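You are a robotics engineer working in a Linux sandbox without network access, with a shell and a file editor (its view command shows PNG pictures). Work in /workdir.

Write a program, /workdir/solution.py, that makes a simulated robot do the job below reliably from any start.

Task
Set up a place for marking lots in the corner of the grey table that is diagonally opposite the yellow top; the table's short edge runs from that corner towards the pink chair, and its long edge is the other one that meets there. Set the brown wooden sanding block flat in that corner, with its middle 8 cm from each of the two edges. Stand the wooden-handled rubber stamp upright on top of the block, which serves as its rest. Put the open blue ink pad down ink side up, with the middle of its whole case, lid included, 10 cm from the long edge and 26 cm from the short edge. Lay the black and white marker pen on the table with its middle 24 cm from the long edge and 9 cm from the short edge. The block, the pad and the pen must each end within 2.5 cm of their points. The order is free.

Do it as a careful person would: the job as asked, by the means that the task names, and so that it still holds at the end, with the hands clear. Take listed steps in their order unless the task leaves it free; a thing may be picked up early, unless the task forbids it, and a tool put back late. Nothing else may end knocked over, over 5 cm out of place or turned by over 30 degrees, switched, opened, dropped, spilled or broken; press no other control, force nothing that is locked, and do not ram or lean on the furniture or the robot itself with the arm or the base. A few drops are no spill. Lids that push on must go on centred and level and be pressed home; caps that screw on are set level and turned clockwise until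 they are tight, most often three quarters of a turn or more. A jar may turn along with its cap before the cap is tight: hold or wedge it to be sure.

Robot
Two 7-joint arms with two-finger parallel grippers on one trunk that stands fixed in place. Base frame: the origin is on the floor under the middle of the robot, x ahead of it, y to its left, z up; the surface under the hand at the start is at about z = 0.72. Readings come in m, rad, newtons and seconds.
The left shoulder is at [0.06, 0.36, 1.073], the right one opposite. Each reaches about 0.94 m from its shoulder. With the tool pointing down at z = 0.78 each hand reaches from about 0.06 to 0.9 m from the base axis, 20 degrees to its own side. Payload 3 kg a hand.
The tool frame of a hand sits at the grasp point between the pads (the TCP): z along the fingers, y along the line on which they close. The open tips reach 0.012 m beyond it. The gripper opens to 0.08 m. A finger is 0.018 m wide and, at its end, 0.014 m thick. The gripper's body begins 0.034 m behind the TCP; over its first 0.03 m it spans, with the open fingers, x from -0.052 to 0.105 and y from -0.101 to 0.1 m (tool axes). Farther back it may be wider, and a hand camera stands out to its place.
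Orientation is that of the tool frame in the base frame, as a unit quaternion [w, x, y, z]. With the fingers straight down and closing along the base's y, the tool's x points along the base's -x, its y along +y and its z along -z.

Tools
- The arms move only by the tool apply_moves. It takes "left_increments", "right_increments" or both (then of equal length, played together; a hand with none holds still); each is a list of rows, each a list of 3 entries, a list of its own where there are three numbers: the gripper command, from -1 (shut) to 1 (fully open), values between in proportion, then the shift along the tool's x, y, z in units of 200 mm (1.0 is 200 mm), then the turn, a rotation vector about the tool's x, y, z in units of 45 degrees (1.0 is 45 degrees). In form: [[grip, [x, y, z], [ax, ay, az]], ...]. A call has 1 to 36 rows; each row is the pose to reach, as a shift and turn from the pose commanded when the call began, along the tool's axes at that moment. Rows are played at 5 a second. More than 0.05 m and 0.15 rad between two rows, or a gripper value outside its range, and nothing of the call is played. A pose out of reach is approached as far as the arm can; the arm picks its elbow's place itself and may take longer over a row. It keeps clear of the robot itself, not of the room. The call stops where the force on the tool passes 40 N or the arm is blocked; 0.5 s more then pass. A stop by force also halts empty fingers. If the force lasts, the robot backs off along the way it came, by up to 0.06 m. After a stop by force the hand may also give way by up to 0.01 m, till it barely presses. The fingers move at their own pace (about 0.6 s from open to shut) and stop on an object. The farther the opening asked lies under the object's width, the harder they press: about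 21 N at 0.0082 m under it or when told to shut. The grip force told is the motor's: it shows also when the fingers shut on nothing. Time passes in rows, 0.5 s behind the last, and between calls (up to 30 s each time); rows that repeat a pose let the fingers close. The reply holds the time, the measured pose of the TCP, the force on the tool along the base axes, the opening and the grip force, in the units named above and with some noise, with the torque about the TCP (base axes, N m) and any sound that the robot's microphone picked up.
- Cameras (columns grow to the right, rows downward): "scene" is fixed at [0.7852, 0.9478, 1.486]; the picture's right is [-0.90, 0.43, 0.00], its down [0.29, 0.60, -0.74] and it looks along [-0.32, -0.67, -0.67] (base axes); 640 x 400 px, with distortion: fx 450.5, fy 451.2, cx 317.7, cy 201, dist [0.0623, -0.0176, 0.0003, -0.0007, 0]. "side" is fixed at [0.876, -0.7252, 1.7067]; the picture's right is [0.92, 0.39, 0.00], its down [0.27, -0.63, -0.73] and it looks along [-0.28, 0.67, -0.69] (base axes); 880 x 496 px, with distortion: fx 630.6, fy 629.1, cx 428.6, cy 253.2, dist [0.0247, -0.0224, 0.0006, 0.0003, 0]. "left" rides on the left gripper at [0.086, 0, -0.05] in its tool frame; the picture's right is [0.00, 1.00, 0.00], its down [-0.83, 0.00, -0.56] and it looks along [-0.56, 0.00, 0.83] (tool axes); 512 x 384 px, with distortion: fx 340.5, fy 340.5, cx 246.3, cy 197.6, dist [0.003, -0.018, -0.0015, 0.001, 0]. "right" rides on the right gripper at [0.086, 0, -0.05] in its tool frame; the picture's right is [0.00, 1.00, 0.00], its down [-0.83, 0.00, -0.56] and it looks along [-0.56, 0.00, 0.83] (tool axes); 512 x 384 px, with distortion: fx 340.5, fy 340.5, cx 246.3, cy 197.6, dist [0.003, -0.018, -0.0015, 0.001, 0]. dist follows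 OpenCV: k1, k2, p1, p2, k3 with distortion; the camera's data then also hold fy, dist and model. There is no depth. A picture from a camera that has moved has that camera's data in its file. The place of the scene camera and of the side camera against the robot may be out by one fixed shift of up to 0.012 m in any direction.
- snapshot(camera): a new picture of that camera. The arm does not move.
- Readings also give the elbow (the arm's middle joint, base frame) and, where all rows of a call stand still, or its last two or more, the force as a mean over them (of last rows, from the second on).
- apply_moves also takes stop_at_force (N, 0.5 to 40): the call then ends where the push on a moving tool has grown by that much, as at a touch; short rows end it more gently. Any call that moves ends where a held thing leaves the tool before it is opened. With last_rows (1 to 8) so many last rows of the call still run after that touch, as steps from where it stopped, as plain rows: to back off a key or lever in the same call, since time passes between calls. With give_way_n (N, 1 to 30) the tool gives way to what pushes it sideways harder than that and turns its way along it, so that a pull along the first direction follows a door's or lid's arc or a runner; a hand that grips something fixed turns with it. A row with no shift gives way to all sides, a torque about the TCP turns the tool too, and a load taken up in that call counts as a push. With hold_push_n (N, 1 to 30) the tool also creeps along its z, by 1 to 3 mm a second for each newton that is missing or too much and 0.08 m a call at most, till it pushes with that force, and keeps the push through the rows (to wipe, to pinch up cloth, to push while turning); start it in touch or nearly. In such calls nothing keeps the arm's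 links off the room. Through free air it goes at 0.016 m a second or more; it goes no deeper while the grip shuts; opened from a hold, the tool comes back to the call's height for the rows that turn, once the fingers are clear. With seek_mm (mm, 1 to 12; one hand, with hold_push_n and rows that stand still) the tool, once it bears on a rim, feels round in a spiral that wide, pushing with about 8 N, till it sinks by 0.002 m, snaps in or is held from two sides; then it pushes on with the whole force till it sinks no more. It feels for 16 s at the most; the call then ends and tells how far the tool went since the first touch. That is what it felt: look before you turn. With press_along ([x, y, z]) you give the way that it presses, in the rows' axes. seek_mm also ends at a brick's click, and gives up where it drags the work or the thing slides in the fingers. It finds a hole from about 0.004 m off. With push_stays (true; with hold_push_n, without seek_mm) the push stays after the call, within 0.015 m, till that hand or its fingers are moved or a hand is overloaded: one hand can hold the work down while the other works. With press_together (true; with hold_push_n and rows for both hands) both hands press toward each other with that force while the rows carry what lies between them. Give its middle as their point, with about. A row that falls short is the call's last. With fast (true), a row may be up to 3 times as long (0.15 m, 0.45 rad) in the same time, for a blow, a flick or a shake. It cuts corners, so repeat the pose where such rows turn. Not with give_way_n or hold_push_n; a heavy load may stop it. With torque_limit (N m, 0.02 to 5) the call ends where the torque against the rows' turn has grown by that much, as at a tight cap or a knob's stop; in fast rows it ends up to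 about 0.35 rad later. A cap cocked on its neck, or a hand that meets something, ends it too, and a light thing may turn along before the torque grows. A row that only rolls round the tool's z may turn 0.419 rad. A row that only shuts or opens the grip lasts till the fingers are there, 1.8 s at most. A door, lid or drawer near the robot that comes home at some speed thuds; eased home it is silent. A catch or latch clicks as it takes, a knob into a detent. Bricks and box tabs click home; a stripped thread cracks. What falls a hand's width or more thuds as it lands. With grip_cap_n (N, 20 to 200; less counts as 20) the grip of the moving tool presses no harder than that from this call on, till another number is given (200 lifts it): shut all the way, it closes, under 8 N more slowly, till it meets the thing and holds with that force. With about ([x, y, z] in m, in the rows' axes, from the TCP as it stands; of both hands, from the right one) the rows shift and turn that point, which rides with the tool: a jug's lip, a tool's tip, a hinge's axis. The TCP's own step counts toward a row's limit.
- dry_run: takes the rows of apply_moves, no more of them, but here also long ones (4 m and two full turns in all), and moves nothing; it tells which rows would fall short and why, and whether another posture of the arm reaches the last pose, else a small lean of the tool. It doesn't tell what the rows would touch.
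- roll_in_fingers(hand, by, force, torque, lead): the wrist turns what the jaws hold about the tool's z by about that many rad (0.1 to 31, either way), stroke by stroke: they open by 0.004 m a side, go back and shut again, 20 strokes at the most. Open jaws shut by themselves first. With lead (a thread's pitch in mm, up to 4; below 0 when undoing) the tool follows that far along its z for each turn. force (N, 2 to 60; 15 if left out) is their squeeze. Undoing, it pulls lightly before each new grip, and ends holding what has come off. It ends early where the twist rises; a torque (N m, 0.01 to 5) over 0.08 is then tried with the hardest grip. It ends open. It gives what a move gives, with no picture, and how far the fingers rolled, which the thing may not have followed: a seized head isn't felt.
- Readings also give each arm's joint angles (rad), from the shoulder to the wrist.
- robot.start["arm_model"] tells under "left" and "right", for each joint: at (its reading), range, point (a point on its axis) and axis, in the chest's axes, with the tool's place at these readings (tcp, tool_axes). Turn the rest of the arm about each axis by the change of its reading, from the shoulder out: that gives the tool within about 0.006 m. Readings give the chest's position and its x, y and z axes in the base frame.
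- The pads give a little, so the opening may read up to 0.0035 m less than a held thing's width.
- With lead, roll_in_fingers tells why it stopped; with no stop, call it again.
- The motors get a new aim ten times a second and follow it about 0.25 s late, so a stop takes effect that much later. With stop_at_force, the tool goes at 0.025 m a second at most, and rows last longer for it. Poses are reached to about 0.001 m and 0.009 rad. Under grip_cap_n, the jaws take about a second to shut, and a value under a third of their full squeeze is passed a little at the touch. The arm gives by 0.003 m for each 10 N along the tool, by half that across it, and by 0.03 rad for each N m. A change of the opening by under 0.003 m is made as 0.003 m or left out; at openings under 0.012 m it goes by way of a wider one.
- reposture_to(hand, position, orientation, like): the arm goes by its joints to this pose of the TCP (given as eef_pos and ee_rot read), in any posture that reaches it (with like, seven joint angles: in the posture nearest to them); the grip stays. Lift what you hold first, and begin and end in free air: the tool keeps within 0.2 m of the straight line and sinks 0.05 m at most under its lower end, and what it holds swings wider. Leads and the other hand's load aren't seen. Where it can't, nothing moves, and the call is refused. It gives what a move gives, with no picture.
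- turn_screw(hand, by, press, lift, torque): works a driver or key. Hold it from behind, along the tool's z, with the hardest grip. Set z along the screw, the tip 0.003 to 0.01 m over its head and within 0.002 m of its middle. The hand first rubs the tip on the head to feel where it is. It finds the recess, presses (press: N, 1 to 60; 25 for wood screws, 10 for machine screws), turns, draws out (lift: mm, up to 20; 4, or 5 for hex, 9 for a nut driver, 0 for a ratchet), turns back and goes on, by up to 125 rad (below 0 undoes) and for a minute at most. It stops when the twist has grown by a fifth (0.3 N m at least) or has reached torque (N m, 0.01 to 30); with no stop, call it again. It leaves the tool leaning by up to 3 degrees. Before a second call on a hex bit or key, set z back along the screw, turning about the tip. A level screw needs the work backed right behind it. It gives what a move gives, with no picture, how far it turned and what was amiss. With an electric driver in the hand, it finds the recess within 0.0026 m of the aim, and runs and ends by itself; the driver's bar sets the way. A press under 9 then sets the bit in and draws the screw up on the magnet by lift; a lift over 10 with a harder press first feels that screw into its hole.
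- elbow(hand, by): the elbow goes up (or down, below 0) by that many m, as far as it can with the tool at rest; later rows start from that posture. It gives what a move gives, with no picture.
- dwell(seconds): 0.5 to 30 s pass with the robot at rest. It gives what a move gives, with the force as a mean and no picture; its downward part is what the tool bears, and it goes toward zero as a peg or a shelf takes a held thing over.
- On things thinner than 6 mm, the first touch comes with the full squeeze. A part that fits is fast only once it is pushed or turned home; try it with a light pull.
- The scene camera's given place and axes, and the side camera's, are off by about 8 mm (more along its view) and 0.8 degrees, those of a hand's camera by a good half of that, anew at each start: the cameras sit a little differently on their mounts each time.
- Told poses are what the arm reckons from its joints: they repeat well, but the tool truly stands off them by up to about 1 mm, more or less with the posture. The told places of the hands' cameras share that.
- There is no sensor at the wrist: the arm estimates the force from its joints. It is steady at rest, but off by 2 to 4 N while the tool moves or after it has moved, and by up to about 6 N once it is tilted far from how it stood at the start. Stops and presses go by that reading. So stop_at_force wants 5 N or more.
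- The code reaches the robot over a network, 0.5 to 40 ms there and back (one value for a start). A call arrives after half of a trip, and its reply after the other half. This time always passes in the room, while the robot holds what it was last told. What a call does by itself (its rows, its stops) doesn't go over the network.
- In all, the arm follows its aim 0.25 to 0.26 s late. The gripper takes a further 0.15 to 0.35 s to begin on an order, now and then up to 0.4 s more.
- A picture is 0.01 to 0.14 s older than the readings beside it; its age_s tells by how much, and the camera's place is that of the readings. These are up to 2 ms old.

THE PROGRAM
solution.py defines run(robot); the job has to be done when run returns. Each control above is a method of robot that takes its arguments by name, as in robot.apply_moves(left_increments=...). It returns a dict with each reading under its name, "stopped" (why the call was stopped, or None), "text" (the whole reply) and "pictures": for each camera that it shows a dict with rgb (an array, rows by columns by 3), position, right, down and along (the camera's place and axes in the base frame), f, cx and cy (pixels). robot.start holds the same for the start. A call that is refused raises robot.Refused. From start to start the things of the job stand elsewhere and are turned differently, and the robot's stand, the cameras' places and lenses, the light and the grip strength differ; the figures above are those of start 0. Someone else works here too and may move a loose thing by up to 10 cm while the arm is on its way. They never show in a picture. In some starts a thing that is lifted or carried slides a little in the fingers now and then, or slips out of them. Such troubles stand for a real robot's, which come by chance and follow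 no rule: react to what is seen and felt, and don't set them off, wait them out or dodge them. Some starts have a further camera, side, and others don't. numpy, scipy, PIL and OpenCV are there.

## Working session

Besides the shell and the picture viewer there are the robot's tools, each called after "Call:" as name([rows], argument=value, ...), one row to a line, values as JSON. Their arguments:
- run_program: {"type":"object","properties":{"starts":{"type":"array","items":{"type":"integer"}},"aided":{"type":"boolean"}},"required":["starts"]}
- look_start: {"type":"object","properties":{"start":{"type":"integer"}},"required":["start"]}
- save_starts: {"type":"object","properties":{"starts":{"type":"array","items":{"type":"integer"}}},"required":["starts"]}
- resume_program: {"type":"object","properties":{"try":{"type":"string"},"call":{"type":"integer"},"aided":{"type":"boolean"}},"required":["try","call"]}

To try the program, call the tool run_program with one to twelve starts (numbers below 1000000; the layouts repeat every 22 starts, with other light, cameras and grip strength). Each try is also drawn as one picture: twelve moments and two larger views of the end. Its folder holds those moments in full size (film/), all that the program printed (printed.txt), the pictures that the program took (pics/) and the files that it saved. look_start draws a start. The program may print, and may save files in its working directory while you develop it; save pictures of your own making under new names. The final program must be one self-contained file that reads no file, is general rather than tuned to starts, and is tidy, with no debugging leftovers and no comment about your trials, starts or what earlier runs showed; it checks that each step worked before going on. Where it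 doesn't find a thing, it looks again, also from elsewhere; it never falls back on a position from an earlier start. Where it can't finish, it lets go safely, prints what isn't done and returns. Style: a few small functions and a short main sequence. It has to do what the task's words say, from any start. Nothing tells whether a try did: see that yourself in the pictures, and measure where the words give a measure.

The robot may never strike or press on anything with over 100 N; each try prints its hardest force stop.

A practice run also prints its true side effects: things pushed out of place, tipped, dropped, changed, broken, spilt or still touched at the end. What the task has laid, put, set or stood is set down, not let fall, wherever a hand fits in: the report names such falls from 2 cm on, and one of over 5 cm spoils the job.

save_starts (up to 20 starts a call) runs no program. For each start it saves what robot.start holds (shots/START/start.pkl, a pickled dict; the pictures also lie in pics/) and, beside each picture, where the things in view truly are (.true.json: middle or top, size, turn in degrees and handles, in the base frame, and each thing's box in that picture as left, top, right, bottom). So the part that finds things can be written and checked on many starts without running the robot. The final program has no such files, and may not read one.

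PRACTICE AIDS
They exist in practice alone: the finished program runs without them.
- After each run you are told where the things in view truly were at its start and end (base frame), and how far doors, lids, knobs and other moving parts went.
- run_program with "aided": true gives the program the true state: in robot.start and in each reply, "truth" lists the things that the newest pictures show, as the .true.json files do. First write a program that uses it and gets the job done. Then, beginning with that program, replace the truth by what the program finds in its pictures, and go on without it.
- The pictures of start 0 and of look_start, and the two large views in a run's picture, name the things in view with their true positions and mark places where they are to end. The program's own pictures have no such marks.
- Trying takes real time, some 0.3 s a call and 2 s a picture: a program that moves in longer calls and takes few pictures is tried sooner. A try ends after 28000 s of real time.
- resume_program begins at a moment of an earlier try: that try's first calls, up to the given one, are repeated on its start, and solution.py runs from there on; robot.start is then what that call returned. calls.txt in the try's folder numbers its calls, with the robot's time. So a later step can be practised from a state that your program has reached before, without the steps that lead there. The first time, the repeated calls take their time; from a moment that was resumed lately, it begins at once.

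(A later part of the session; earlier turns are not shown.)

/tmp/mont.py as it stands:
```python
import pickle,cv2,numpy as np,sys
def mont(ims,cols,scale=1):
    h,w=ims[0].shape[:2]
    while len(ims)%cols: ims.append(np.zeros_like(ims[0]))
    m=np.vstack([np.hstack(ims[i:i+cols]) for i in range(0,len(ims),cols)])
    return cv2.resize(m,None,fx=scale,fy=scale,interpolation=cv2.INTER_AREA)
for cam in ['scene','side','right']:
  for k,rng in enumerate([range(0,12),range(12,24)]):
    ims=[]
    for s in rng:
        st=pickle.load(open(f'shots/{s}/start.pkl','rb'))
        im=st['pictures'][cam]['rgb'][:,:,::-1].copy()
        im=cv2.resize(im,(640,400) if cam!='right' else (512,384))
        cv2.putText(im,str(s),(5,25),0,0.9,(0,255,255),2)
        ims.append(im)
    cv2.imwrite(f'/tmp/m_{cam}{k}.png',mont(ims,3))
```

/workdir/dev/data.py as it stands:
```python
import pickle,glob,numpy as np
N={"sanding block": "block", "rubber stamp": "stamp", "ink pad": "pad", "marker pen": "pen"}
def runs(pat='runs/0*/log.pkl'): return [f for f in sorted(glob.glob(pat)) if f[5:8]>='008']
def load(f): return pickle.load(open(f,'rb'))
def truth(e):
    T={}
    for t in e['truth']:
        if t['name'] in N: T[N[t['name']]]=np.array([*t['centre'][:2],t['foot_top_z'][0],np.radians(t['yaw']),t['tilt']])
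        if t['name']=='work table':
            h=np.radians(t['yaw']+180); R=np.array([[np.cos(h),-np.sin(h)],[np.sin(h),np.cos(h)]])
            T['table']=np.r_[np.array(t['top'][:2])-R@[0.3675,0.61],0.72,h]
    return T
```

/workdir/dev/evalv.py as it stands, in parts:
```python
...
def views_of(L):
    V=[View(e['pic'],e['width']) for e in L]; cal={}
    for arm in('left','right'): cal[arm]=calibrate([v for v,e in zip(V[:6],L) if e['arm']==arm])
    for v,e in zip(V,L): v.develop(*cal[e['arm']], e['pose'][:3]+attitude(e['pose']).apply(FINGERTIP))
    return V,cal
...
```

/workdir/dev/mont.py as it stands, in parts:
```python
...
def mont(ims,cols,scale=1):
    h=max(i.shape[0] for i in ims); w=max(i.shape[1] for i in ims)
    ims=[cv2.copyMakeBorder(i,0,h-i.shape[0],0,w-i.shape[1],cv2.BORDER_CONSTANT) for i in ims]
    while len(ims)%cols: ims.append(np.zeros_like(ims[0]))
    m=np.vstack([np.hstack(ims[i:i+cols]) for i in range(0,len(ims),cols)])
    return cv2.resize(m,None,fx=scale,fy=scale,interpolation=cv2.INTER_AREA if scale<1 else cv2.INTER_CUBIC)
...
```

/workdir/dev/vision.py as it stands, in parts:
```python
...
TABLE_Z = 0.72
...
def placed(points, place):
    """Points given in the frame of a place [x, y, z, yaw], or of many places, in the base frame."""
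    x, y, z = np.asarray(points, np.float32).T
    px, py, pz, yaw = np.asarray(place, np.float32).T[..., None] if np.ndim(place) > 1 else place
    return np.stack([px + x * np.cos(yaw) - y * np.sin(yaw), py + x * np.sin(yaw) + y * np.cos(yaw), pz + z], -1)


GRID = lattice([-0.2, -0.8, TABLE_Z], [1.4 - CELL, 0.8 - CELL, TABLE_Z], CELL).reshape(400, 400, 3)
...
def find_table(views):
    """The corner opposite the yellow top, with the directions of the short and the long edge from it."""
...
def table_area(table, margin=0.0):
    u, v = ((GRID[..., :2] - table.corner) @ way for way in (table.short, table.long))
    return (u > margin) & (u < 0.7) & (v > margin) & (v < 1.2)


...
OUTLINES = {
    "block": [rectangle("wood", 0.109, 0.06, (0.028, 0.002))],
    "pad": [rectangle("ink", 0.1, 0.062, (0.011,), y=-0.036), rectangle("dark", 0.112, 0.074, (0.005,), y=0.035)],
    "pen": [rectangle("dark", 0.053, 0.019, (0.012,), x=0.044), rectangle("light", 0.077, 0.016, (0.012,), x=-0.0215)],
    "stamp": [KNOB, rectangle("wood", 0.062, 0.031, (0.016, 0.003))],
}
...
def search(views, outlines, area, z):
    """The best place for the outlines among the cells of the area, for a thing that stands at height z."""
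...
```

```bash
cd /workdir && cat > dev/showfp.py <<'EOF'
from evalv import *; from mont import mont
n=sys.argv[1]; out=[]
for f in runs():
    L0=load(f)
    for ph,L in (('first',L0[:6]),('last',L0[-6:])):
        V,cal=views_of(L); T={}
        for e in L: T.update(truth(e))
        tb=find_table(V); area=table_area(tb,-0.01)
        if n not in T: continue
        p1,s1=search(V,OUTLINES[n],area,TABLE_Z)
        p,s=search(V,OUTLINES[n],area&(np.linalg.norm(GRID[...,:2]-T[n][:2],axis=-1)>0.1),TABLE_Z)
        if len(sys.argv)>2: p,s=p1,np.linalg.norm(p1[:2]-T[n][:2])
        best=None
        for v,e in zip(V,L):
            pr=lambda X:(lambda I:I[:,:2]/I[:,2:])((X-v.position)@(v.lens@v.axes).T)
            c=pr(p[None,:3])[0]; d=np.linalg.norm(c-[246,170])
            if best is None or d<best[0]:
                im=cv2.resize(e['pic']['rgb'][:,:,::-1],None,fx=2,fy=2,interpolation=cv2.INTER_CUBIC)
                for o in OUTLINES[n]:
                    for u in pr(placed(np.c_[o.points,np.full(len(o.points),o.heights[0])],p)): cv2.circle(im,tuple(int(2*a) for a in u),1,(0,255,0),-1)
                im=cv2.getRectSubPix(im,(300,300),tuple(map(float,2*c))); cv2.putText(im,'%s %.2f (true %.2f)'%(f[14:-8],s,s1),(3,20),0,0.6,(0,255,255),2); best=(d,im)
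        out.append((-s,len(out),best[1]))
cv2.imwrite('tmp/a.png',mont([o[2] for o in sorted(out)[:10]],5,1))
EOF
python3 dev/showfp.py pen
```

```text
(no output)
```

View /workdir/tmp/a.png

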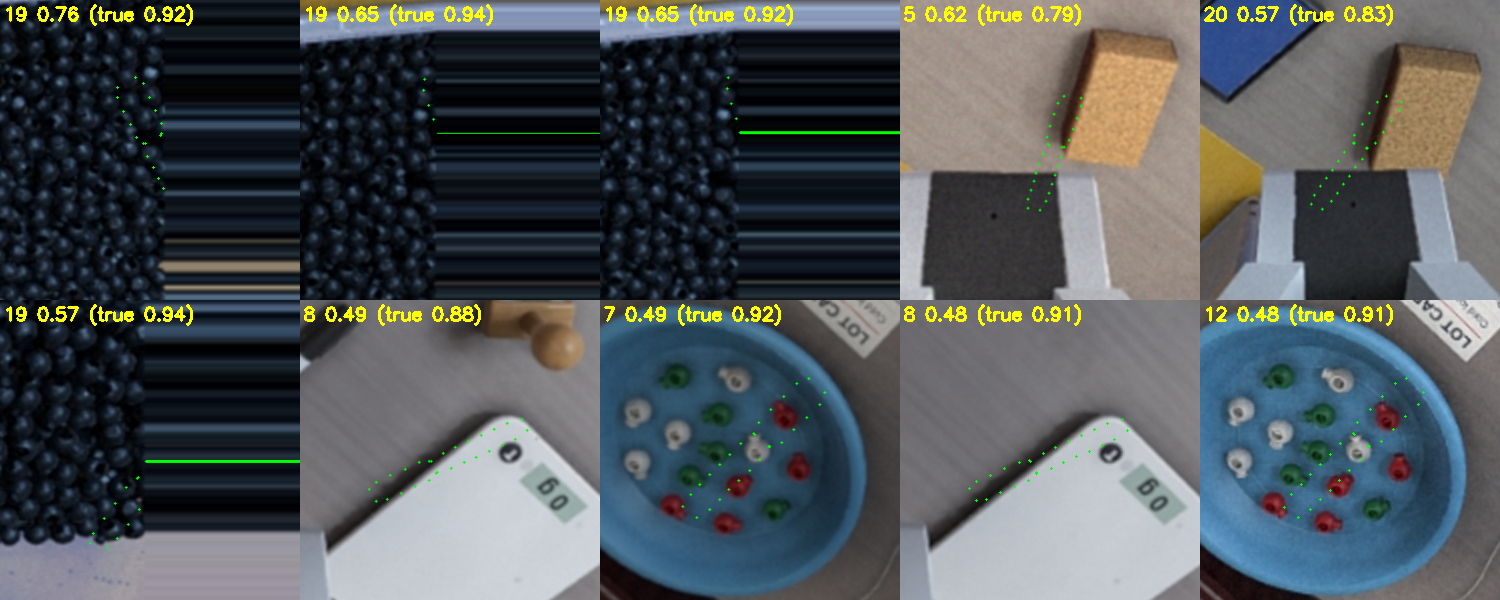

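```bash
cd /workdir/dev; ls -la; cat motion.py
```

```text
total 124
drwxr-xr-x 2 agent agent  4096 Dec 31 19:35 .
drwxr-xr-x 8 agent agent  4096 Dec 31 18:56 ..
-rw-r--r-- 1 agent agent 13779 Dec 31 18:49 aided.py
-rw-r--r-- 1 agent agent  4443 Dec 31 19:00 aided_main.py
-rw-r--r-- 1 agent agent 13779 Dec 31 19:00 aided_v1.py
-rw-r--r-- 1 agent agent  1574 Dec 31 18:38 base.py
-rw-r--r-- 1 agent agent  2615 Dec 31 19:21 colours.py
-rw-r--r-- 1 agent agent   657 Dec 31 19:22 data.py
-rw-r--r-- 1 agent agent  1254 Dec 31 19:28 evalc.py
-rw-r--r-- 1 agent agent  1816 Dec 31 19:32 evalf.py
-rw-r--r-- 1 agent agent  1205 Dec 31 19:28 evalv.py
-rw-r--r-- 1 agent agent  1189 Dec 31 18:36 geo.py
-rw-r--r-- 1 agent agent   739 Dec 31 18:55 inhand.py
-rw-r--r-- 1 agent agent  1070 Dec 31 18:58 layouts.py
-rw-r--r-- 1 agent agent   740 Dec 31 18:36 mont.py
-rw-r--r-- 1 agent agent 11123 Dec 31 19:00 motion.py
-rw-r--r-- 1 agent agent  1328 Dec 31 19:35 showfp.py
-rw-r--r-- 1 agent agent   470 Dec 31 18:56 showlog.py
-rw-r--r-- 1 agent agent  1920 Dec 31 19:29 tune.py
-rw-r--r-- 1 agent agent  9722 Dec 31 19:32 vision.py
import itertools
from collections import namedtuple

import cv2
import numpy as np
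from scipy.spatial.transform import Rotation

TABLE_Z = 0.72
TRAVEL_Z = 0.96
UP = np.array([0, 0, 1.0, 0, 0])
SIZE = {"block": (0.11, 0.062, 0.03), "stamp": (0.062, 0.032, 0.078), "pad": (0.11, 0.144, 0.016), "pen": (0.135, 0.02, 0.018)}
GOAL = {"block": (0.08, 0.08), "pad": (0.10, 0.26), "pen": (0.24, 0.09)}
CELL = 0.004


def wrap(angle, period=2 * np.pi):
    return (angle + period / 2) % period - period / 2


def carried(points, place):
    """Points given in the frame of a place [x, y, z, yaw], in the base frame."""
    return Rotation.from_rotvec([0, 0, place[3]]).apply(points) + place[:3]


def attitude(pose):
    return Rotation.from_euler("ZY", np.stack([pose[..., 3], np.pi + pose[..., 4]], -1))


def polyline(stops, step, turn=0.12):
    parts = []
    for a, b in zip(stops, stops[1:]):
        count = int(max(np.linalg.norm(b[:3] - a[:3]) / step, np.abs(b[3:] - a[3:]).sum() / turn)) + 1
        parts.append(np.linspace(a, b, count + 1)[1:])
    return np.vstack(parts)


def lattice(low, high, step=0.01):
    axes = [np.linspace(a, b, int(np.ceil((b - a) / step)) + 1) for a, b in zip(low, high)]
    return np.stack(np.meshgrid(*axes), -1).reshape(-1, len(axes))


class Arm:
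    def __init__(self, robot, name, side):
        self.robot, self.name, self.side = robot, name, side
        self.state, self.opening = robot.start, 0.08
        self.shoulder = np.array([0.06, 0.36 * side, 1.073])

    def read(self, key):
        return self.state[f"{self.name}_{key}"]

    def rotation(self):
        return Rotation.from_quat(np.roll(self.read("ee_rot"), -1))

    def pose(self):
        m = self.rotation().as_matrix()
        return self.unwound(np.array([*self.read("eef_pos"), np.arctan2(-m[0, 1], m[1, 1]), np.arctan2(m[2, 0], -m[2, 2])]))

    def polar(self, pose):
        x, y = pose[:2] - self.shoulder[:2]
        return np.array([np.hypot(x, y), np.arctan2(y, x), *pose[2:]])

    def cartesian(self, polar):
        return np.array([*(self.shoulder[:2] + polar[0] * np.array([np.cos(polar[1]), np.sin(polar[1])])), *polar[2:]])

    def twist(self, pose):
        return pose[3] - self.polar(pose)[1] + self.side * np.pi / 4

    def unwound(self, pose):
        twist = self.twist(pose)
        return pose + [0, 0, 0, wrap(twist) - twist, 0]

    def stretch(self, pose):
        axis, span = attitude(pose).apply([0, 0, 1]), pose[:3] - self.shoulder
        return np.hypot(span @ axis - 0.207, np.linalg.norm(np.cross(span, axis)) - 0.088)

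    def reaches(self, pose):
        return 0.205 < self.stretch(pose) < 0.712 and abs(self.twist(pose)) < 2.65

    def rows(self, poses):
        poses, back = np.array(poses), self.rotation().inv()
        shifts = back.apply(poses[:, :3] - self.read("eef_pos")) / 0.2
        turns = (back * attitude(poses)).as_rotvec()
        for last, turn in zip(turns, turns[1:]):
            if np.linalg.norm(turn - last) > np.pi:
                turn *= 1 - 2 * np.pi / np.linalg.norm(turn)
        rows = [[self.opening / 0.04 - 1, s.tolist(), t.tolist()] for s, t in zip(shifts, turns / (np.pi / 4))]
        return {f"{self.name}_increments": rows}

    def can_follow(self, stops):
        r = self.robot.dry_run(**self.rows(polyline([self.pose(), *stops], 0.5, 1.0)))
        if "every row is in reach" not in r: log("   dry:", self.name, r["text"][:260])
        return "every row is in reach" in r

    def move(self, *stops, step=0.04, **limits):
        path = polyline([self.pose(), *stops], step)
        for part in np.array_split(path, (len(path) + 34) // 35):
            self.state = self.robot.apply_moves(**self.rows([*part, part[-1]]), **limits)
            ELBOWS.append((self.name, *self.read("elbow"), *self.read("eef_pos")))
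            if self.state["stopped"]:
                if "changed by as much" not in self.state["stopped"]: log("   stopped:", self.name, self.read("eef_pos"), self.read("grip_width"), self.state["stopped"][:150], self.state["clock"])
                return False
        e = np.linalg.norm(self.pose()[:3] - path[-1][:3])
        if e > 0.004: log("   short by", round(e, 4), self.state["text"][-300:])
        return e < 0.008

    def arc(self, pose):
        """The way to a pose high over the table, round the shoulder so that the elbow stays in front."""
        start = self.pose()
        start[2] = max(start[2], TRAVEL_Z)
        return [self.cartesian(p) for p in np.linspace(self.polar(start), self.polar(pose), 5)]

    def travel(self, pose):
        return self.move(*self.arc(pose))

    def park(self):
        return self.travel(self.cartesian([0.52, 0.9 * self.side, 1.02, 0, 0]))

    def lower(self, pose):
        for _ in range(2):
            if self.move(pose, step=0.005 if self.pose()[2] - pose[2] < 0.15 else 0.01, stop_at_force=7):
                break
        return self.pose()[2] - pose[2]

    def grip(self, opening):
        self.opening = opening
        self.state = self.robot.apply_moves(**self.rows([self.pose()] * 2))
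        return self.read("grip_width")


def high(pose):
    return np.array([*pose[:2], TRAVEL_Z, *pose[3:]])


Grip = namedtuple("Grip", "at turn tilt opening width spare cost")


def grips(name):
    for tilt in np.radians([0, -12, -20, 15, 30, 40]):
        tips = 0.012 * np.cos(tilt) + 0.009 * abs(np.sin(tilt))
        if name == "stamp":
            for turn in np.arange(12) * np.pi / 6:
                yield Grip((0, 0, 0.052), turn, tilt, 0.06, 0.03, 0.008, 4 * abs(tilt))
            continue
        for turn, x in itertools.product([0, np.pi], np.linspace(-0.045, 0.045, 7)):
            cost = 4 * abs(tilt) + 60 * abs(x)
            if name == "block":
                yield Grip((x, 0, tips + 0.005), turn, tilt, 0.08, 0.062, 0.014, cost)
            if name == "pen":
                yield Grip((x + 0.005, 0, tips + 0.002), turn, tilt, 0.036, 0.017, 0.005, cost)
            if name == "pad":
                yield Grip((x, -0.0355, tips + 0.005), turn, tilt, 0.08, 0.073, 0.007, cost)
            if name == "pad" and tilt == 0 and abs(x) < 0.04:
                yield Grip((x, 0.071, tips + 0.005), turn, tilt, 0.024, 0.003, 0.002, cost + 5)


def hand_at(place, grip):
    return np.array([*carried(grip.at, place), place[3] + grip.turn, grip.tilt])


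def underside(name):
    length, width, _ = SIZE[name]
    return lattice([-length / 2, -width / 2, 0], [length / 2, width / 2, 0])


def hand_points(grip, opening):
    """Underside of the fingers and of the gripper's body, in the frame of the thing held."""
    finger = lattice([-0.009, opening / 2, 0.012], [0.009, opening / 2 + 0.015, 0.012])
    body = lattice([-0.052, -0.1, -0.034], [0.105, 0.1, -0.034], 0.015)
    turn = attitude(hand_at(np.zeros(4), grip))
    return turn.apply(np.vstack([finger, finger * [1, -1, 1]])) + grip.at, turn.apply(body) + grip.at


class Relief:
    def __init__(self, things, clutter):
        self.clutter = clutter
        self.heights = np.zeros((400, 400), np.float32)
        for name, place in things.items():
            length, width, height = SIZE[name]
            boxes = [(length, width, 0.02), (0.032, 0.032, height)] if name == "stamp" else [SIZE[name]]
            for length, width, height in boxes:
                cells = self.cells(carried(lattice([-length / 2, -width / 2, 0], [length / 2, width / 2, 0], CELL / 2), place))
                self.heights[cells] = np.maximum(self.heights[cells], place[2] + height - TABLE_Z)
        self.heights = cv2.dilate(self.heights, np.ones((3, 3)))
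        self.rough = cv2.dilate(np.maximum(self.heights, 0.02 * clutter).astype(np.float32), np.ones((5, 5)))

    @staticmethod
    def cells(points):
        return tuple(np.clip((points[..., :2] - [-0.2, -0.8]) / CELL, 0, 399).astype(int).T)

    def gap(self, points):
        return (points[:, 2] - TABLE_Z - self.heights[self.cells(points)]).min()

    def cluttered(self, points):
        return self.clutter[self.cells(points)].mean()

    def lift(self, points):
        below = self.rough[self.cells(points)]
        return (TABLE_Z + below + np.where(below > 0, 0.026, 0.016) - points[:, 2]).max()


def route(name, grip, start, end, relief, vias):
    points = np.vstack([underside(name), hand_points(grip, grip.width)[1]])
    options = []
    for via in [(start[:2] + end[:2]) / 2, *vias]:
        before, after = np.linalg.norm(via - start[:2]), np.linalg.norm(via - end[:2])
        middle = start + (end - start) * before / (before + after + 1e-9)
        middle[:2] = via
        places = np.vstack([start, polyline([start, middle, end], 0.022, 0.11)])
        z = np.array([p[2] + relief.lift(carried(points, p)) for p in places])
        z = np.maximum(z, np.maximum(np.r_[z[1:], end[2] + 0.016], np.r_[start[2] + 0.016, z[:-1]]))
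        places[:, 2] = np.minimum(np.maximum.accumulate(z), np.maximum.accumulate(z[::-1])[::-1])
        options.append(((places[:, 2] - TABLE_Z).sum(), len(options), places))
    return np.array([hand_at(p, grip) for p in min(options)[2]])


Plan = namedtuple("Plan", "name arm grip way put")


def plan_move(arms, name, goals, things, clutter, vias, failed):
    start = things[name]
    relief = Relief({n: p for n, p in things.items() if n != name}, clutter)
    options = []
    goals = [g for g in goals if relief.gap(carried(underside(name), g)) > -0.006]
    for grip in grips(name):
        fingers, body = hand_points(grip, grip.opening)

        def trouble(place):
            if min(relief.gap(carried(fingers, place)) + 0.003, relief.gap(carried(body, place)) - 0.006) < 0:
                return np.inf
            return 3 * relief.cluttered(carried(fingers, place)) + relief.cluttered(carried(body, place))

        for arm in arms:
            pick = arm.unwound(hand_at(start, grip))
            if not (arm.reaches(pick) and arm.reaches(high(pick))):
                continue
            base = grip.cost + trouble(start) + sum(2 for p in failed if np.abs(p - pick).max() < 0.02) + 0.15 * abs(pick[3])
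            for goal in goals:
                put = arm.unwound(hand_at(goal, grip))
                if arm.reaches(put) and arm.reaches(high(put)):
                    folded = max(0, 0.35 - min(arm.stretch(high(pick)), arm.stretch(high(put))))
                    cost = base + trouble(goal) + 0.3 * abs(put[3] - pick[3]) + 0.15 * abs(put[3]) + 10 * folded + abs(pick[1] - arm.shoulder[1])
                    options.append((cost, len(options), arm, grip, pick, put, goal))
    for cost, _, arm, grip, pick, put, goal in sorted(options)[:15]:
        if cost == np.inf:
            break
        way = route(name, grip, np.r_[start[:3], pick[3] - grip.turn], np.r_[goal[:3], put[3] - grip.turn], relief, vias)
        if arm.can_follow([*arm.arc(high(pick)), pick, *way[::4], put, high(put)]):
            log("plan", name, arm.name, "cost %.2f" % cost, np.round(grip.at, 3), "tilt", np.degrees(grip.tilt).round(), pick.round(3), put.round(3), "lift %.3f" % (way[:, 2].max() - pick[2]), len(way))
            return Plan(name, arm, grip, way, put)
```

```bash
cd /workdir/dev; cat vision.py
```

```text
import itertools
from collections import namedtuple

import cv2
import numpy as np
from scipy.spatial.transform import Rotation

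TABLE_Z = 0.72
CELL = 0.004
FINGERTIP = np.array([0.007, 0, 0.012])
PADS_WIDTH = 0.0172

# Colour classes as ranges of log brightness, log red/green and log blue/green against the table's grey, and their softness.
COLOURS = {
    "bare": ([-0.6, -0.09, -0.07], [0.25, 0.07, 0.055], 0.04),
    "wood": ([-1.4, 0.06, -0.6], [0.7, 0.42, -0.17], 0.1),
    "ink": ([-1.4, -1.0, 0.33], [0.5, -0.22, 1.0], 0.1),
    "yellow": ([-0.8, 0.0, -1.6], [0.5, 0.35, -0.62], 0.1),
    "pink": ([-0.8, 0.6, 0.4], [0.5, 1.6, 1.3], 0.1),
}


def wrap(angle, period=2 * np.pi):
    return (angle + period / 2) % period - period / 2


def lattice(low, high, step):
    axes = [np.linspace(a, b, int(np.ceil((b - a) / step - 1e-6)) + 1) for a, b in zip(low, high)]
    return np.stack(np.meshgrid(*axes, indexing="ij"), -1).reshape(-1, len(axes))


def placed(points, place):
    """Points given in the frame of a place [x, y, z, yaw], or of many places, in the base frame."""
    x, y, z = np.asarray(points, np.float32).T
    px, py, pz, yaw = np.asarray(place, np.float32).T[..., None] if np.ndim(place) > 1 else place
    return np.stack([px + x * np.cos(yaw) - y * np.sin(yaw), py + x * np.sin(yaw) + y * np.cos(yaw), pz + z], -1)


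GRID = lattice([-0.2, -0.8, TABLE_Z], [1.4 - CELL, 0.8 - CELL, TABLE_Z], CELL).reshape(400, 400, 3)


class View:
    def __init__(self, picture, opening):
        self.lens = np.array([[picture["f"], 0, picture["cx"]], [0, picture["fy"], picture["cy"]], [0, 0, 1]])
        self.axes = np.array([picture["right"], picture["down"], picture["along"]])
        self.position, self.opening = np.array(picture["position"], float), opening
        rgb = cv2.undistort(np.ascontiguousarray(picture["rgb"]), self.lens, np.array(picture["dist"], float))
        self.logs = np.log(cv2.GaussianBlur(rgb.astype(np.float32), (0, 0), 1) + 8)
        self.maps = {"logs": self.logs}

    def develop(self, grey, tip, fingertip):
        self.position = fingertip - tip[2] * np.linalg.solve(self.lens, [*tip[:2], 1]) @ self.axes
        red, green, blue = cv2.split(self.logs - np.float32(grey))
        colour = np.dstack([(red + green + blue) / 3, red - green, blue - green])
        rows, columns = np.indices(red.shape)
        beside = np.abs(columns - tip[0]) - self.opening / 2 * self.lens[0, 0] / tip[2]
        colour[(rows > tip[1] - 8) & (beside > -14) & (beside < 130)] = np.nan
        colour[:3] = colour[-3:] = colour[:, :4] = colour[:, -4:] = np.nan
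        self.maps = {"light": colour[..., 0] / 0.25, "dark": colour[..., 0] / -0.35}
        for name, (low, high, soft) in COLOURS.items():
            self.maps[name] = np.clip(np.minimum(colour - low, high - colour).min(-1) / soft + 0.5, 0, 1).astype(np.float32)
        return self

    def sample(self, channel, points):
        """The map's values where an array [n, m, 3] of points appears; nan where they can't be seen."""
        image = (np.float32(points) - np.float32(self.position)) @ np.float32(self.lens @ self.axes).T
        pixels = image[..., :2] / np.maximum(image[..., 2:], 1e-4)
        return cv2.remap(self.maps[channel], pixels, None, cv2.INTER_LINEAR, borderValue=(np.nan,) * 3)


def calibrate(views):
    """The table's grey and the pixel of the shut fingers' tip, from several views of one camera."""
    ahead = lattice([0.45, -0.3, TABLE_Z], [0.8, 0.3, TABLE_Z], 0.01)[None]
    grey = np.nanmedian(np.hstack([view.sample("logs", ahead) for view in views])[0], axis=0)
    light = np.max([view.logs.mean(-1) for view in views], axis=0)
    column = 200 + np.argmin(cv2.blur(light, (55, 15))[348, 200:295])
    row = 265 + steepest(light[265:350, column - 15:column + 15].mean(1))
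    across = light[round(row) + 4:round(row) + 20].mean(0)
    left, right = column - 50 + steepest(across[column - 50:column]), column + 50 - steepest(across[column + 50:column:-1])
    return grey, np.array([(left + right) / 2, row, PADS_WIDTH * views[0].lens[0, 0] / (right - left)])


def steepest(profile):
    """Where a profile falls most steeply, to a fraction of a pixel."""
    fall = -np.gradient(profile)
    weights = np.maximum(fall - fall.max() / 2, 0) * (np.abs(np.arange(len(fall)) - fall.argmax()) < 4)
    return np.average(np.arange(len(fall)), weights=weights)


def mean_seen(values, axis=0):
    return np.nansum(values, axis) / np.maximum(np.isfinite(values).sum(axis), 1e-9)


def mosaic(views, channel, height=0.0):
    layers = np.array([view.sample(channel, GRID + [0, 0, height]) for view in views])
    return np.where(np.isfinite(layers).any(0), mean_seen(layers), np.nan).astype(np.float32)


Table = namedtuple("Table", "corner short long")


def find_table(views):
    """The corner opposite the yellow top, with the directions of the short and the long edge from it."""
    yellow, pink = (GRID[mosaic(views, colour) > 0.6] for colour in ("yellow", "pink"))
    if min(len(yellow), len(pink)) < 30:
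        return None
    slopes = np.nan_to_num(np.dstack(np.gradient(mosaic(views, "bare"))))
    steep = np.linalg.norm(slopes, axis=-1) > 0.05
    points, slopes = GRID[steep][:, :2], slopes[steep]

    def edge(angle):
        inward = np.array([np.cos(angle), np.sin(angle)])
        votes = np.bincount(((points @ inward + 2) / 0.001).astype(int), slopes @ inward, 4000)
        votes = np.convolve(votes, np.hanning(25), "same") * CELL
        return votes.max(), (votes.argmax() + 0.5) * 0.001 - 2, inward

    edges = [edge(angle) for angle in np.radians(np.arange(0, 360, 0.25))]
    square = np.reshape([length for length, _, _ in edges], (4, -1))
    sides = edges[np.argmax((square ** 2).sum(0))::square.shape[1]]
    corners = [(a[1] * a[2] + b[1] * b[2], a[2], b[2]) for a, b in zip(sides, sides[1:] + sides[:1]) if min(a[0], b[0]) > 0.15]
    if not corners:
        return None
    corner, *ways = max(corners, key=lambda c: np.linalg.norm(c[0] - np.median(yellow, 0)[:2]))
    long, short = sorted(ways, key=lambda way: way @ (np.median(pink, 0)[:2] - corner))
    return Table(corner, short, long)


def on_table(table, u, v, z=TABLE_Z):
    return np.array([*(table.corner + u * table.short + v * table.long), z])


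def table_area(table, margin=0.0):
    u, v = ((GRID[..., :2] - table.corner) @ way for way in (table.short, table.long))
    return (u > margin) & (u < 0.7) & (v > margin) & (v < 1.2)


Outline = namedtuple("Outline", "channel points normals heights")


def rectangle(channel, length, width, heights, x=0.0, y=0.0):
    points, normals, half = [], [], np.array([length, width]) / 2
    for normal in np.array([[1, 0], [-1, 0], [0, 1], [0, -1]]):
        side = half * normal[::-1]
        for t in np.linspace(-0.7, 0.7, int(np.abs(side).sum() / 0.007) + 1):
            points.append([x, y] + half * normal + side * t)
            normals.append(normal)
    return Outline(channel, np.array(points), np.array(normals), heights)


ROUND = np.array([[np.cos(a), np.sin(a)] for a in np.arange(20) * np.pi / 10])
KNOB = Outline("wood", 0.016 * ROUND, ROUND, (0.067, 0.055))
OUTLINES = {
    "block": [rectangle("wood", 0.109, 0.06, (0.028, 0.002))],
    "pad": [rectangle("ink", 0.1, 0.062, (0.011,), y=-0.036), rectangle("dark", 0.112, 0.074, (0.005,), y=0.035)],
    "pen": [rectangle("dark", 0.053, 0.019, (0.012,), x=0.044), rectangle("light", 0.077, 0.016, (0.012,), x=-0.0215)],
    "stamp": [KNOB, rectangle("wood", 0.062, 0.031, (0.016, 0.003))],
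}


def match(views, outlines, places, depths, parts=False):
    """For each place, how well the pictures show these outlines there: near 1 for a clear step all round."""
    scores = []
    for channel, points, normals, heights in outlines:
        rings = itertools.product([-1, 1], heights, depths)
        probes = placed(np.vstack([np.c_[points + side * depth * normals, [z] * len(points)] for side, z, depth in rings]), places)
        inside, outside = np.array([view.sample(channel, probes) for view in views]).reshape(len(views), len(places), 2, len(heights), -1).transpose(2, 3, 1, 0, 4)
        steps = np.clip(np.fmax.reduce(inside - outside), -1, 1).reshape(len(places), -1)
        scores.append((np.nansum(steps, 1) + 0.3 * len(depths)) / (np.isfinite(steps).sum(1) + len(depths)))
    if parts: return np.array(scores)[:, 0]
    return (np.mean(scores, 0) + np.min(scores, 0)) / 2


def refine(views, outlines, place, span=0.008):
    depths = (0.0012, 0.003, 0.005)
    while span > 0.0004:
        places = place + lattice([-1, -1, 0, -1], [1, 1, 0, 1], 0.5) * [span, span, 0, 16 * span]
        scores = match(views, outlines, places, depths)
        place, span = places[scores.argmax()], span / 2
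    return place, scores.max()


def search(views, outlines, area, z):
    """The best place for the outlines among the cells of the area, for a thing that stands at height z."""
    first = outlines[0]
    layer = np.nan_to_num(mosaic(views, first.channel, z + first.heights[0] - TABLE_Z))
    scale = np.ptp(first.points, axis=0).min() / CELL / 3
    blobs = np.where(area, cv2.GaussianBlur(layer, (0, 0), scale) - cv2.GaussianBlur(layer, (0, 0), 2 * scale), -9)[::2, ::2]
    seeds = GRID[::2, ::2].reshape(-1, 3)[np.argsort(-blobs, axis=None)[:120]]
    places = []
    for yaw in np.radians(np.arange(0, 360, 10)):
        middles = seeds - placed([*first.points.mean(0), TABLE_Z - z], [0, 0, 0, yaw])
        places.append(np.c_[middles, np.full(len(seeds), yaw)])
    places = np.vstack(places)
    best = places[np.argsort(-match(views, outlines, places, (0.006,)))[:4]]
    return max((refine(views, outlines, place) for place in best), key=lambda found: found[1])
```

```bash
cd /workdir/dev; cat aided_main.py; cat data.py; cat evalv.py; cat evalf.py
```

```text
import pickle
LOGF = open("log.txt", "w")
ELBOWS, SHOTS = [], []
def log(*a): print(*a, file=LOGF, flush=True)
NAMES = {"sanding block": "block", "rubber stamp": "stamp", "ink pad": "pad", "marker pen": "pen"}


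class Job:
    def __init__(self, robot):
        self.robot = robot
        self.arms = [Arm(robot, "left", 1), Arm(robot, "right", -1)]
        self.things, self.failed = {}, []
        self.clutter = np.zeros((400, 400), np.float32)

    def look(self, arm, tag):
        r = self.robot.snapshot(camera=arm.name)
        SHOTS.append(dict(tag=tag, arm=arm.name, pic=dict(r["pictures"][arm.name]), truth=r["truth"], pose=arm.pose(), width=arm.read("grip_width")))
        for t in r["truth"]:
            if t["name"] in NAMES:
                n = NAMES[t["name"]]
                new = np.array([*t["centre"][:2], t["foot_top_z"][0], np.radians(t["yaw"])])
                if n in self.things and (np.linalg.norm(new - self.things[n]) > 0.004 and np.linalg.norm(new[:3] - self.goals(n)[0][:3]) > 0.004 or t["tilt"] > 3):
                    log("   seen", tag, n, self.things[n].round(3), "->", new.round(3), "tilt", t["tilt"], arm.state["clock"])
                self.things[n] = new
            if t["name"] == "work table":
                heading = np.radians(t["yaw"] + 180)
                self.table = np.r_[carried([-0.3675, -0.61, 0], np.r_[t["top"], heading]), heading]
            if t["name"] == "kitchen scale":
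                self.clutter[Relief.cells(carried(lattice([-t["size"][0]/2, -t["size"][1]/2, 0], [t["size"][0]/2, t["size"][1]/2, 0], 0.002), np.r_[t["centre"], np.radians(t["yaw"])]))] = 1

    def survey(self):
        for arm in self.arms:
            arm.opening = 0
            for x, y, z, tilt in [(0.66, 0.27, 1.08, 5), (0.55, 0.22, 1.12, 15), (0.44, 0.18, 1.12, 25)]:
                arm.travel(np.array([x, y * arm.side, z, 0, np.radians(tilt)]))
                self.look(arm, "survey")
            arm.park()

    def goals(self, name):
        if name == "stamp":
            return [self.things["block"] + [0, 0, 0.03, k * np.pi] for k in range(2)]
        return [np.r_[carried([*GOAL[name], 0], self.table), self.table[3] + k * np.pi / 2] for k in range(4)]

    def done(self, name):
        return np.linalg.norm(self.things[name][:3] - self.goals(name)[0][:3]) < 0.015

    def transfer(self, name, arm, grip, way, put):
        arm.opening = grip.opening
        before = self.things[name].copy()
        pick = arm.unwound(hand_at(before, grip))
        arm.travel(high(pick))
        self.look(arm, "above " + name)
        for tag, h in (("hover ", 0.075), ("near ", SIZE[name][2] - grip.at[2] + 0.022), ("down ", 0)):
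            if np.linalg.norm(self.things[name] - before) > 0.004: return
            left = arm.lower(pick + h * UP)
            self.look(arm, tag + name)
        if left > grip.spare: self.failed.append(pick); log("   blocked", left); return
        if np.linalg.norm(self.things[name] - before) > 0.004: return
        width = arm.grip(0)
        log("   left %.4f width %.4f" % (left, width), arm.state["clock"])
        if abs(width - grip.width) < 0.006:
            ok = arm.move(way[0], step=0.012) and arm.move(*way[1:], step=0.025)
            log("   carried", ok, arm.read("grip_width"), arm.state["clock"])
            if ok:
                left = arm.lower(put - 0.006 * UP)
                log("   set down at %.4f" % (left - 0.006))
        arm.grip(grip.opening)
        arm.move(arm.pose() + 0.075 * UP, step=0.02)
        self.look(arm, "after " + name)


def run(robot):
    job = Job(robot)
    for arm in job.arms:
        arm.park()
    job.survey()
    vias = carried(lattice([0.08, 0.1, 0], [0.4, 0.66, 0], 0.08), job.table)[:, :2]
    for _ in range(10):
        todo = [n for n in SIZE if not job.done(n)]
        if not todo:
            break
        for name in todo:
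            if name == "stamp" and "block" in todo:
                continue
            plan = plan_move(job.arms, name, job.goals(name), job.things, job.clutter, vias, job.failed)
            if plan:
                job.transfer(*plan)
                plan.arm.park()
                break
            log("no plan for", name)
        else:
            break
    job.survey()
    print("RESULT", [n for n in SIZE if not job.done(n)])
    log("elbow", np.round(min(e[1:] for e in ELBOWS if e[0] == "right"), 2))
    pickle.dump(SHOTS, open("log.pkl", "wb"))
import pickle,glob,numpy as np
N={"sanding block": "block", "rubber stamp": "stamp", "ink pad": "pad", "marker pen": "pen"}
def runs(pat='runs/0*/log.pkl'): return [f for f in sorted(glob.glob(pat)) if f[5:8]>='008']
def load(f): return pickle.load(open(f,'rb'))
def truth(e):
    T={}
    for t in e['truth']:
        if t['name'] in N: T[N[t['name']]]=np.array([*t['centre'][:2],t['foot_top_z'][0],np.radians(t['yaw']),t['tilt']])
        if t['name']=='work table':
            h=np.radians(t['yaw']+180); R=np.array([[np.cos(h),-np.sin(h)],[np.sin(h),np.cos(h)]])
            T['table']=np.r_[np.array(t['top'][:2])-R@[0.3675,0.61],0.72,h]
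    return T
import sys,time; sys.path.insert(0,'dev')
from data import *
from vision import *
def attitude(pose): return Rotation.from_euler("ZY", [pose[3], np.pi + pose[4]])
def views_of(L):
    V=[View(e['pic'],e['width']) for e in L]; cal={}
    for arm in('left','right'): cal[arm]=calibrate([v for v,e in zip(V[:6],L) if e['arm']==arm])
    for v,e in zip(V,L): v.develop(*cal[e['arm']], e['pose'][:3]+attitude(e['pose']).apply(FINGERTIP))
    return V,cal
PER={'block':np.pi,'stamp':np.pi,'pad':2*np.pi,'pen':2*np.pi}
if __name__=='__main__':
  for f in runs():
    L=load(f)[:6]; t0=time.time(); V,cal=views_of(L); T={}
    for e in L: T.update(truth(e))
    tb=find_table(V); o=f[5:-8].ljust(12)+' '.join('%5.1f,%5.1f,%.3f'%tuple(cal[a][1]) for a in cal)
    if tb is None: print(o,'no table'); continue
    tt=T['table']; err=[np.linalg.norm(on_table(tb,u,v)-placed([u,v,0],tt))*1000 for u,v in((.08,.08),(.1,.26),(.24,.09))]
    o+=' tb %.0f %.0f %.0f'%tuple(err)
    for n in OUTLINES:
        p,s=search(V,OUTLINES[n],table_area(tb,-0.01),TABLE_Z)
        o+=' |%s %.2f %4.1f %3.0f'%(n[:3],s,np.linalg.norm(p[:2]-T[n][:2])*1000,np.degrees(wrap(p[3]-T[n][3],PER[n])))
    print(o,'%.1fs'%(time.time()-t0))
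from evalv import *
import collections
R=collections.defaultdict(list)
for f in runs():
    L0=load(f)
    for ph,L in (('first',L0[:6]),('last',L0[-6:])):
        V,cal=views_of(L); T={}
        for e in L: T.update(truth(e))
        tb=find_table(V)
        if tb is None: print(f,ph,'no table'); continue
        err=max(np.linalg.norm(on_table(tb,u,v)-placed([u,v,0],T['table']))*1000 for u,v in((.08,.08),(.1,.26),(.24,.09))); R['table',ph].append((0,err,0,0,0,0))
        for n in OUTLINES:
            if n not in T or T[n][4]>3: continue
            area=table_area(tb,-0.01)
            if n=='stamp' and T[n][2]>0.74:
                p,s=search(V,[KNOB],np.linalg.norm(GRID[...,:2]-T['block'][:2],axis=-1)<0.06,0.75)
                p2,s2=search(V,OUTLINES[n],area,TABLE_Z); R['onblock',ph].append((s,np.linalg.norm(p[:2]-T[n][:2])*1000,0,s2,0,0)); continue
            p,s=search(V,OUTLINES[n],area,TABLE_Z); parts=match(V,OUTLINES[n],p[None],(0.0012,0.003,0.005),True)
            p2,s2=search(V,OUTLINES[n],area&(np.linalg.norm(GRID[...,:2]-T[n][:2],axis=-1)>(0.05 if n=='stamp' else 0.1)),TABLE_Z)
            R[n,ph].append((s,np.linalg.norm(p[:2]-T[n][:2])*1000,abs(np.degrees(wrap(p[3]-T[n][3],PER[n]))),s2,parts[0],parts[-1]))
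            if n=='pad': R['padflip',ph].append((0,0,0,refine(V,OUTLINES[n],np.r_[placed([0,-.072,0],p),p[3]+np.pi],0.004)[1],0,0))
            if n=='block' and ph=='first': R['bareblock',ph].append((0,0,0,search(V,[KNOB],np.linalg.norm(GRID[...,:2]-T['block'][:2],axis=-1)<0.06,0.75)[1],0,0))
for k,r in sorted(R.items()):
    r=np.array(r); print('%-9s %-5s'%k,len(r),'score',np.percentile(r[:,0],[0,50]).round(2),'err',np.percentile(r[:,1],[50,100]).round(1),'yaw',r[:,2].max().round(),'false',np.percentile(r[:,3],[50,100]).round(2),'parts',r[:,4:].min(0).round(2))
```

```bash
cd /workdir; ls; ls runs | tail -50; cat dev/showlog.py dev/mont.py dev/evalc.py; ls runs/010_start*/ | head -30
```

```text
dev
pics
runs
shots
solution.py
start0
tmp
003_start19
004_start0
005_start0
006_start0
007_start19
007_start5
008_start0
008_start18
008_start19
008_start5
008_start7
008_start9
009_start19
009_start20
009_start7
010_start1
010_start10
010_start11
010_start12
010_start2
010_start3
010_start4
010_start6
010_start8
011_start6
012_start6
013_start20
014_start6
import pickle,sys,cv2,numpy as np
sys.path.insert(0,'dev')
from mont import mont
d,out,cols,scale=sys.argv[1],sys.argv[2],int(sys.argv[3]),float(sys.argv[4])
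L=pickle.load(open(d+'/log.pkl','rb'))
idx=eval(sys.argv[5]) if len(sys.argv)>5 else range(len(L))
ims=[]
for i in idx:
    e=L[i]; im=e['pic']['rgb'][:,:,::-1].copy()
    cv2.putText(im,f"{i} {e['tag']} {e['arm']}",(3,20),0,0.7,(0,255,255),2); ims.append(im)
cv2.imwrite(out,mont(ims,cols,scale))
print(len(L))
import cv2,numpy as np,sys
def mont(ims,cols,scale=1):
    h=max(i.shape[0] for i in ims); w=max(i.shape[1] for i in ims)
    ims=[cv2.copyMakeBorder(i,0,h-i.shape[0],0,w-i.shape[1],cv2.BORDER_CONSTANT) for i in ims]
    while len(ims)%cols: ims.append(np.zeros_like(ims[0]))
    m=np.vstack([np.hstack(ims[i:i+cols]) for i in range(0,len(ims),cols)])
    return cv2.resize(m,None,fx=scale,fy=scale,interpolation=cv2.INTER_AREA if scale<1 else cv2.INTER_CUBIC)
if __name__=='__main__':
    out,cols,scale=sys.argv[1],int(sys.argv[2]),float(sys.argv[3])
    ims=[]
    for f in sys.argv[4:]:
        im=cv2.imread(f); cv2.putText(im,f.split('/')[-1][:-4],(3,14),0,0.5,(0,255,255),1); ims.append(im)
    cv2.imwrite(out,mont(ims,cols,scale))
from evalv import *
import collections
R=collections.defaultdict(list); rng=np.random.default_rng(0)
for f in runs():
    L=[e for i,e in enumerate(load(f)) if i<6 or e['tag'].split()[0] in('above','hover','near','down','after')]; V,cal=views_of(L)
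    print(' '.join('%5.1f,%5.1f,%.3f'%tuple(cal[a][1]) for a in cal),end=' | ')
    for v,e in zip(V[6:],L[6:]):
        k,n=e['tag'].split(); T=truth(e)
        if n not in T or T[n][4]>3 or T[n][2]>0.725 or np.linalg.norm(T[n][:2]-e['pose'][:2])>0.06: continue
        if n=='block' and 'stamp' in T and T['stamp'][2]>0.73: continue
        g=T[n][:4]+np.r_[rng.uniform(-.008,.008,2),0,rng.uniform(-.1,.1)]
        p,s=refine([v],OUTLINES[n],g)
        d=placed([*(p[:2]-T[n][:2]),0],[0,0,0,-e['pose'][3]])*1000
        a=rng.uniform(0,7); _,s2=refine([v],OUTLINES[n],T[n][:4]+[.04*np.cos(a),.04*np.sin(a),0,0])
        R[n,k].append((d[0],d[1],np.degrees(wrap(p[3]-T[n][3])),s,s2))
print()
for (n,k),r in sorted(R.items()):
    r=np.array(r); print(f"{n:6s}{k:6s}n={len(r):2d}",' '.join('%s %4.1f±%3.1f [%4.1f]'%(nm,r[:,i].mean(),r[:,i].std(),np.abs(r[:,i]).max()) for i,nm in enumerate(('x','y','yaw'))),'score',np.percentile(r[:,3],[0,10,50]).round(2),'off',np.percentile(r[:,4],[50,100]).round(2))
runs/010_start1/:
calls.txt
film
film.png
log.pkl
log.txt
pics
printed.txt
solution.py

runs/010_start10/:
calls.txt
film
film.png
log.pkl
log.txt
pics
printed.txt
solution.py

runs/010_start11/:
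calls.txt
film
film.png
log.pkl
log.txt
pics
printed.txt
solution.py
```

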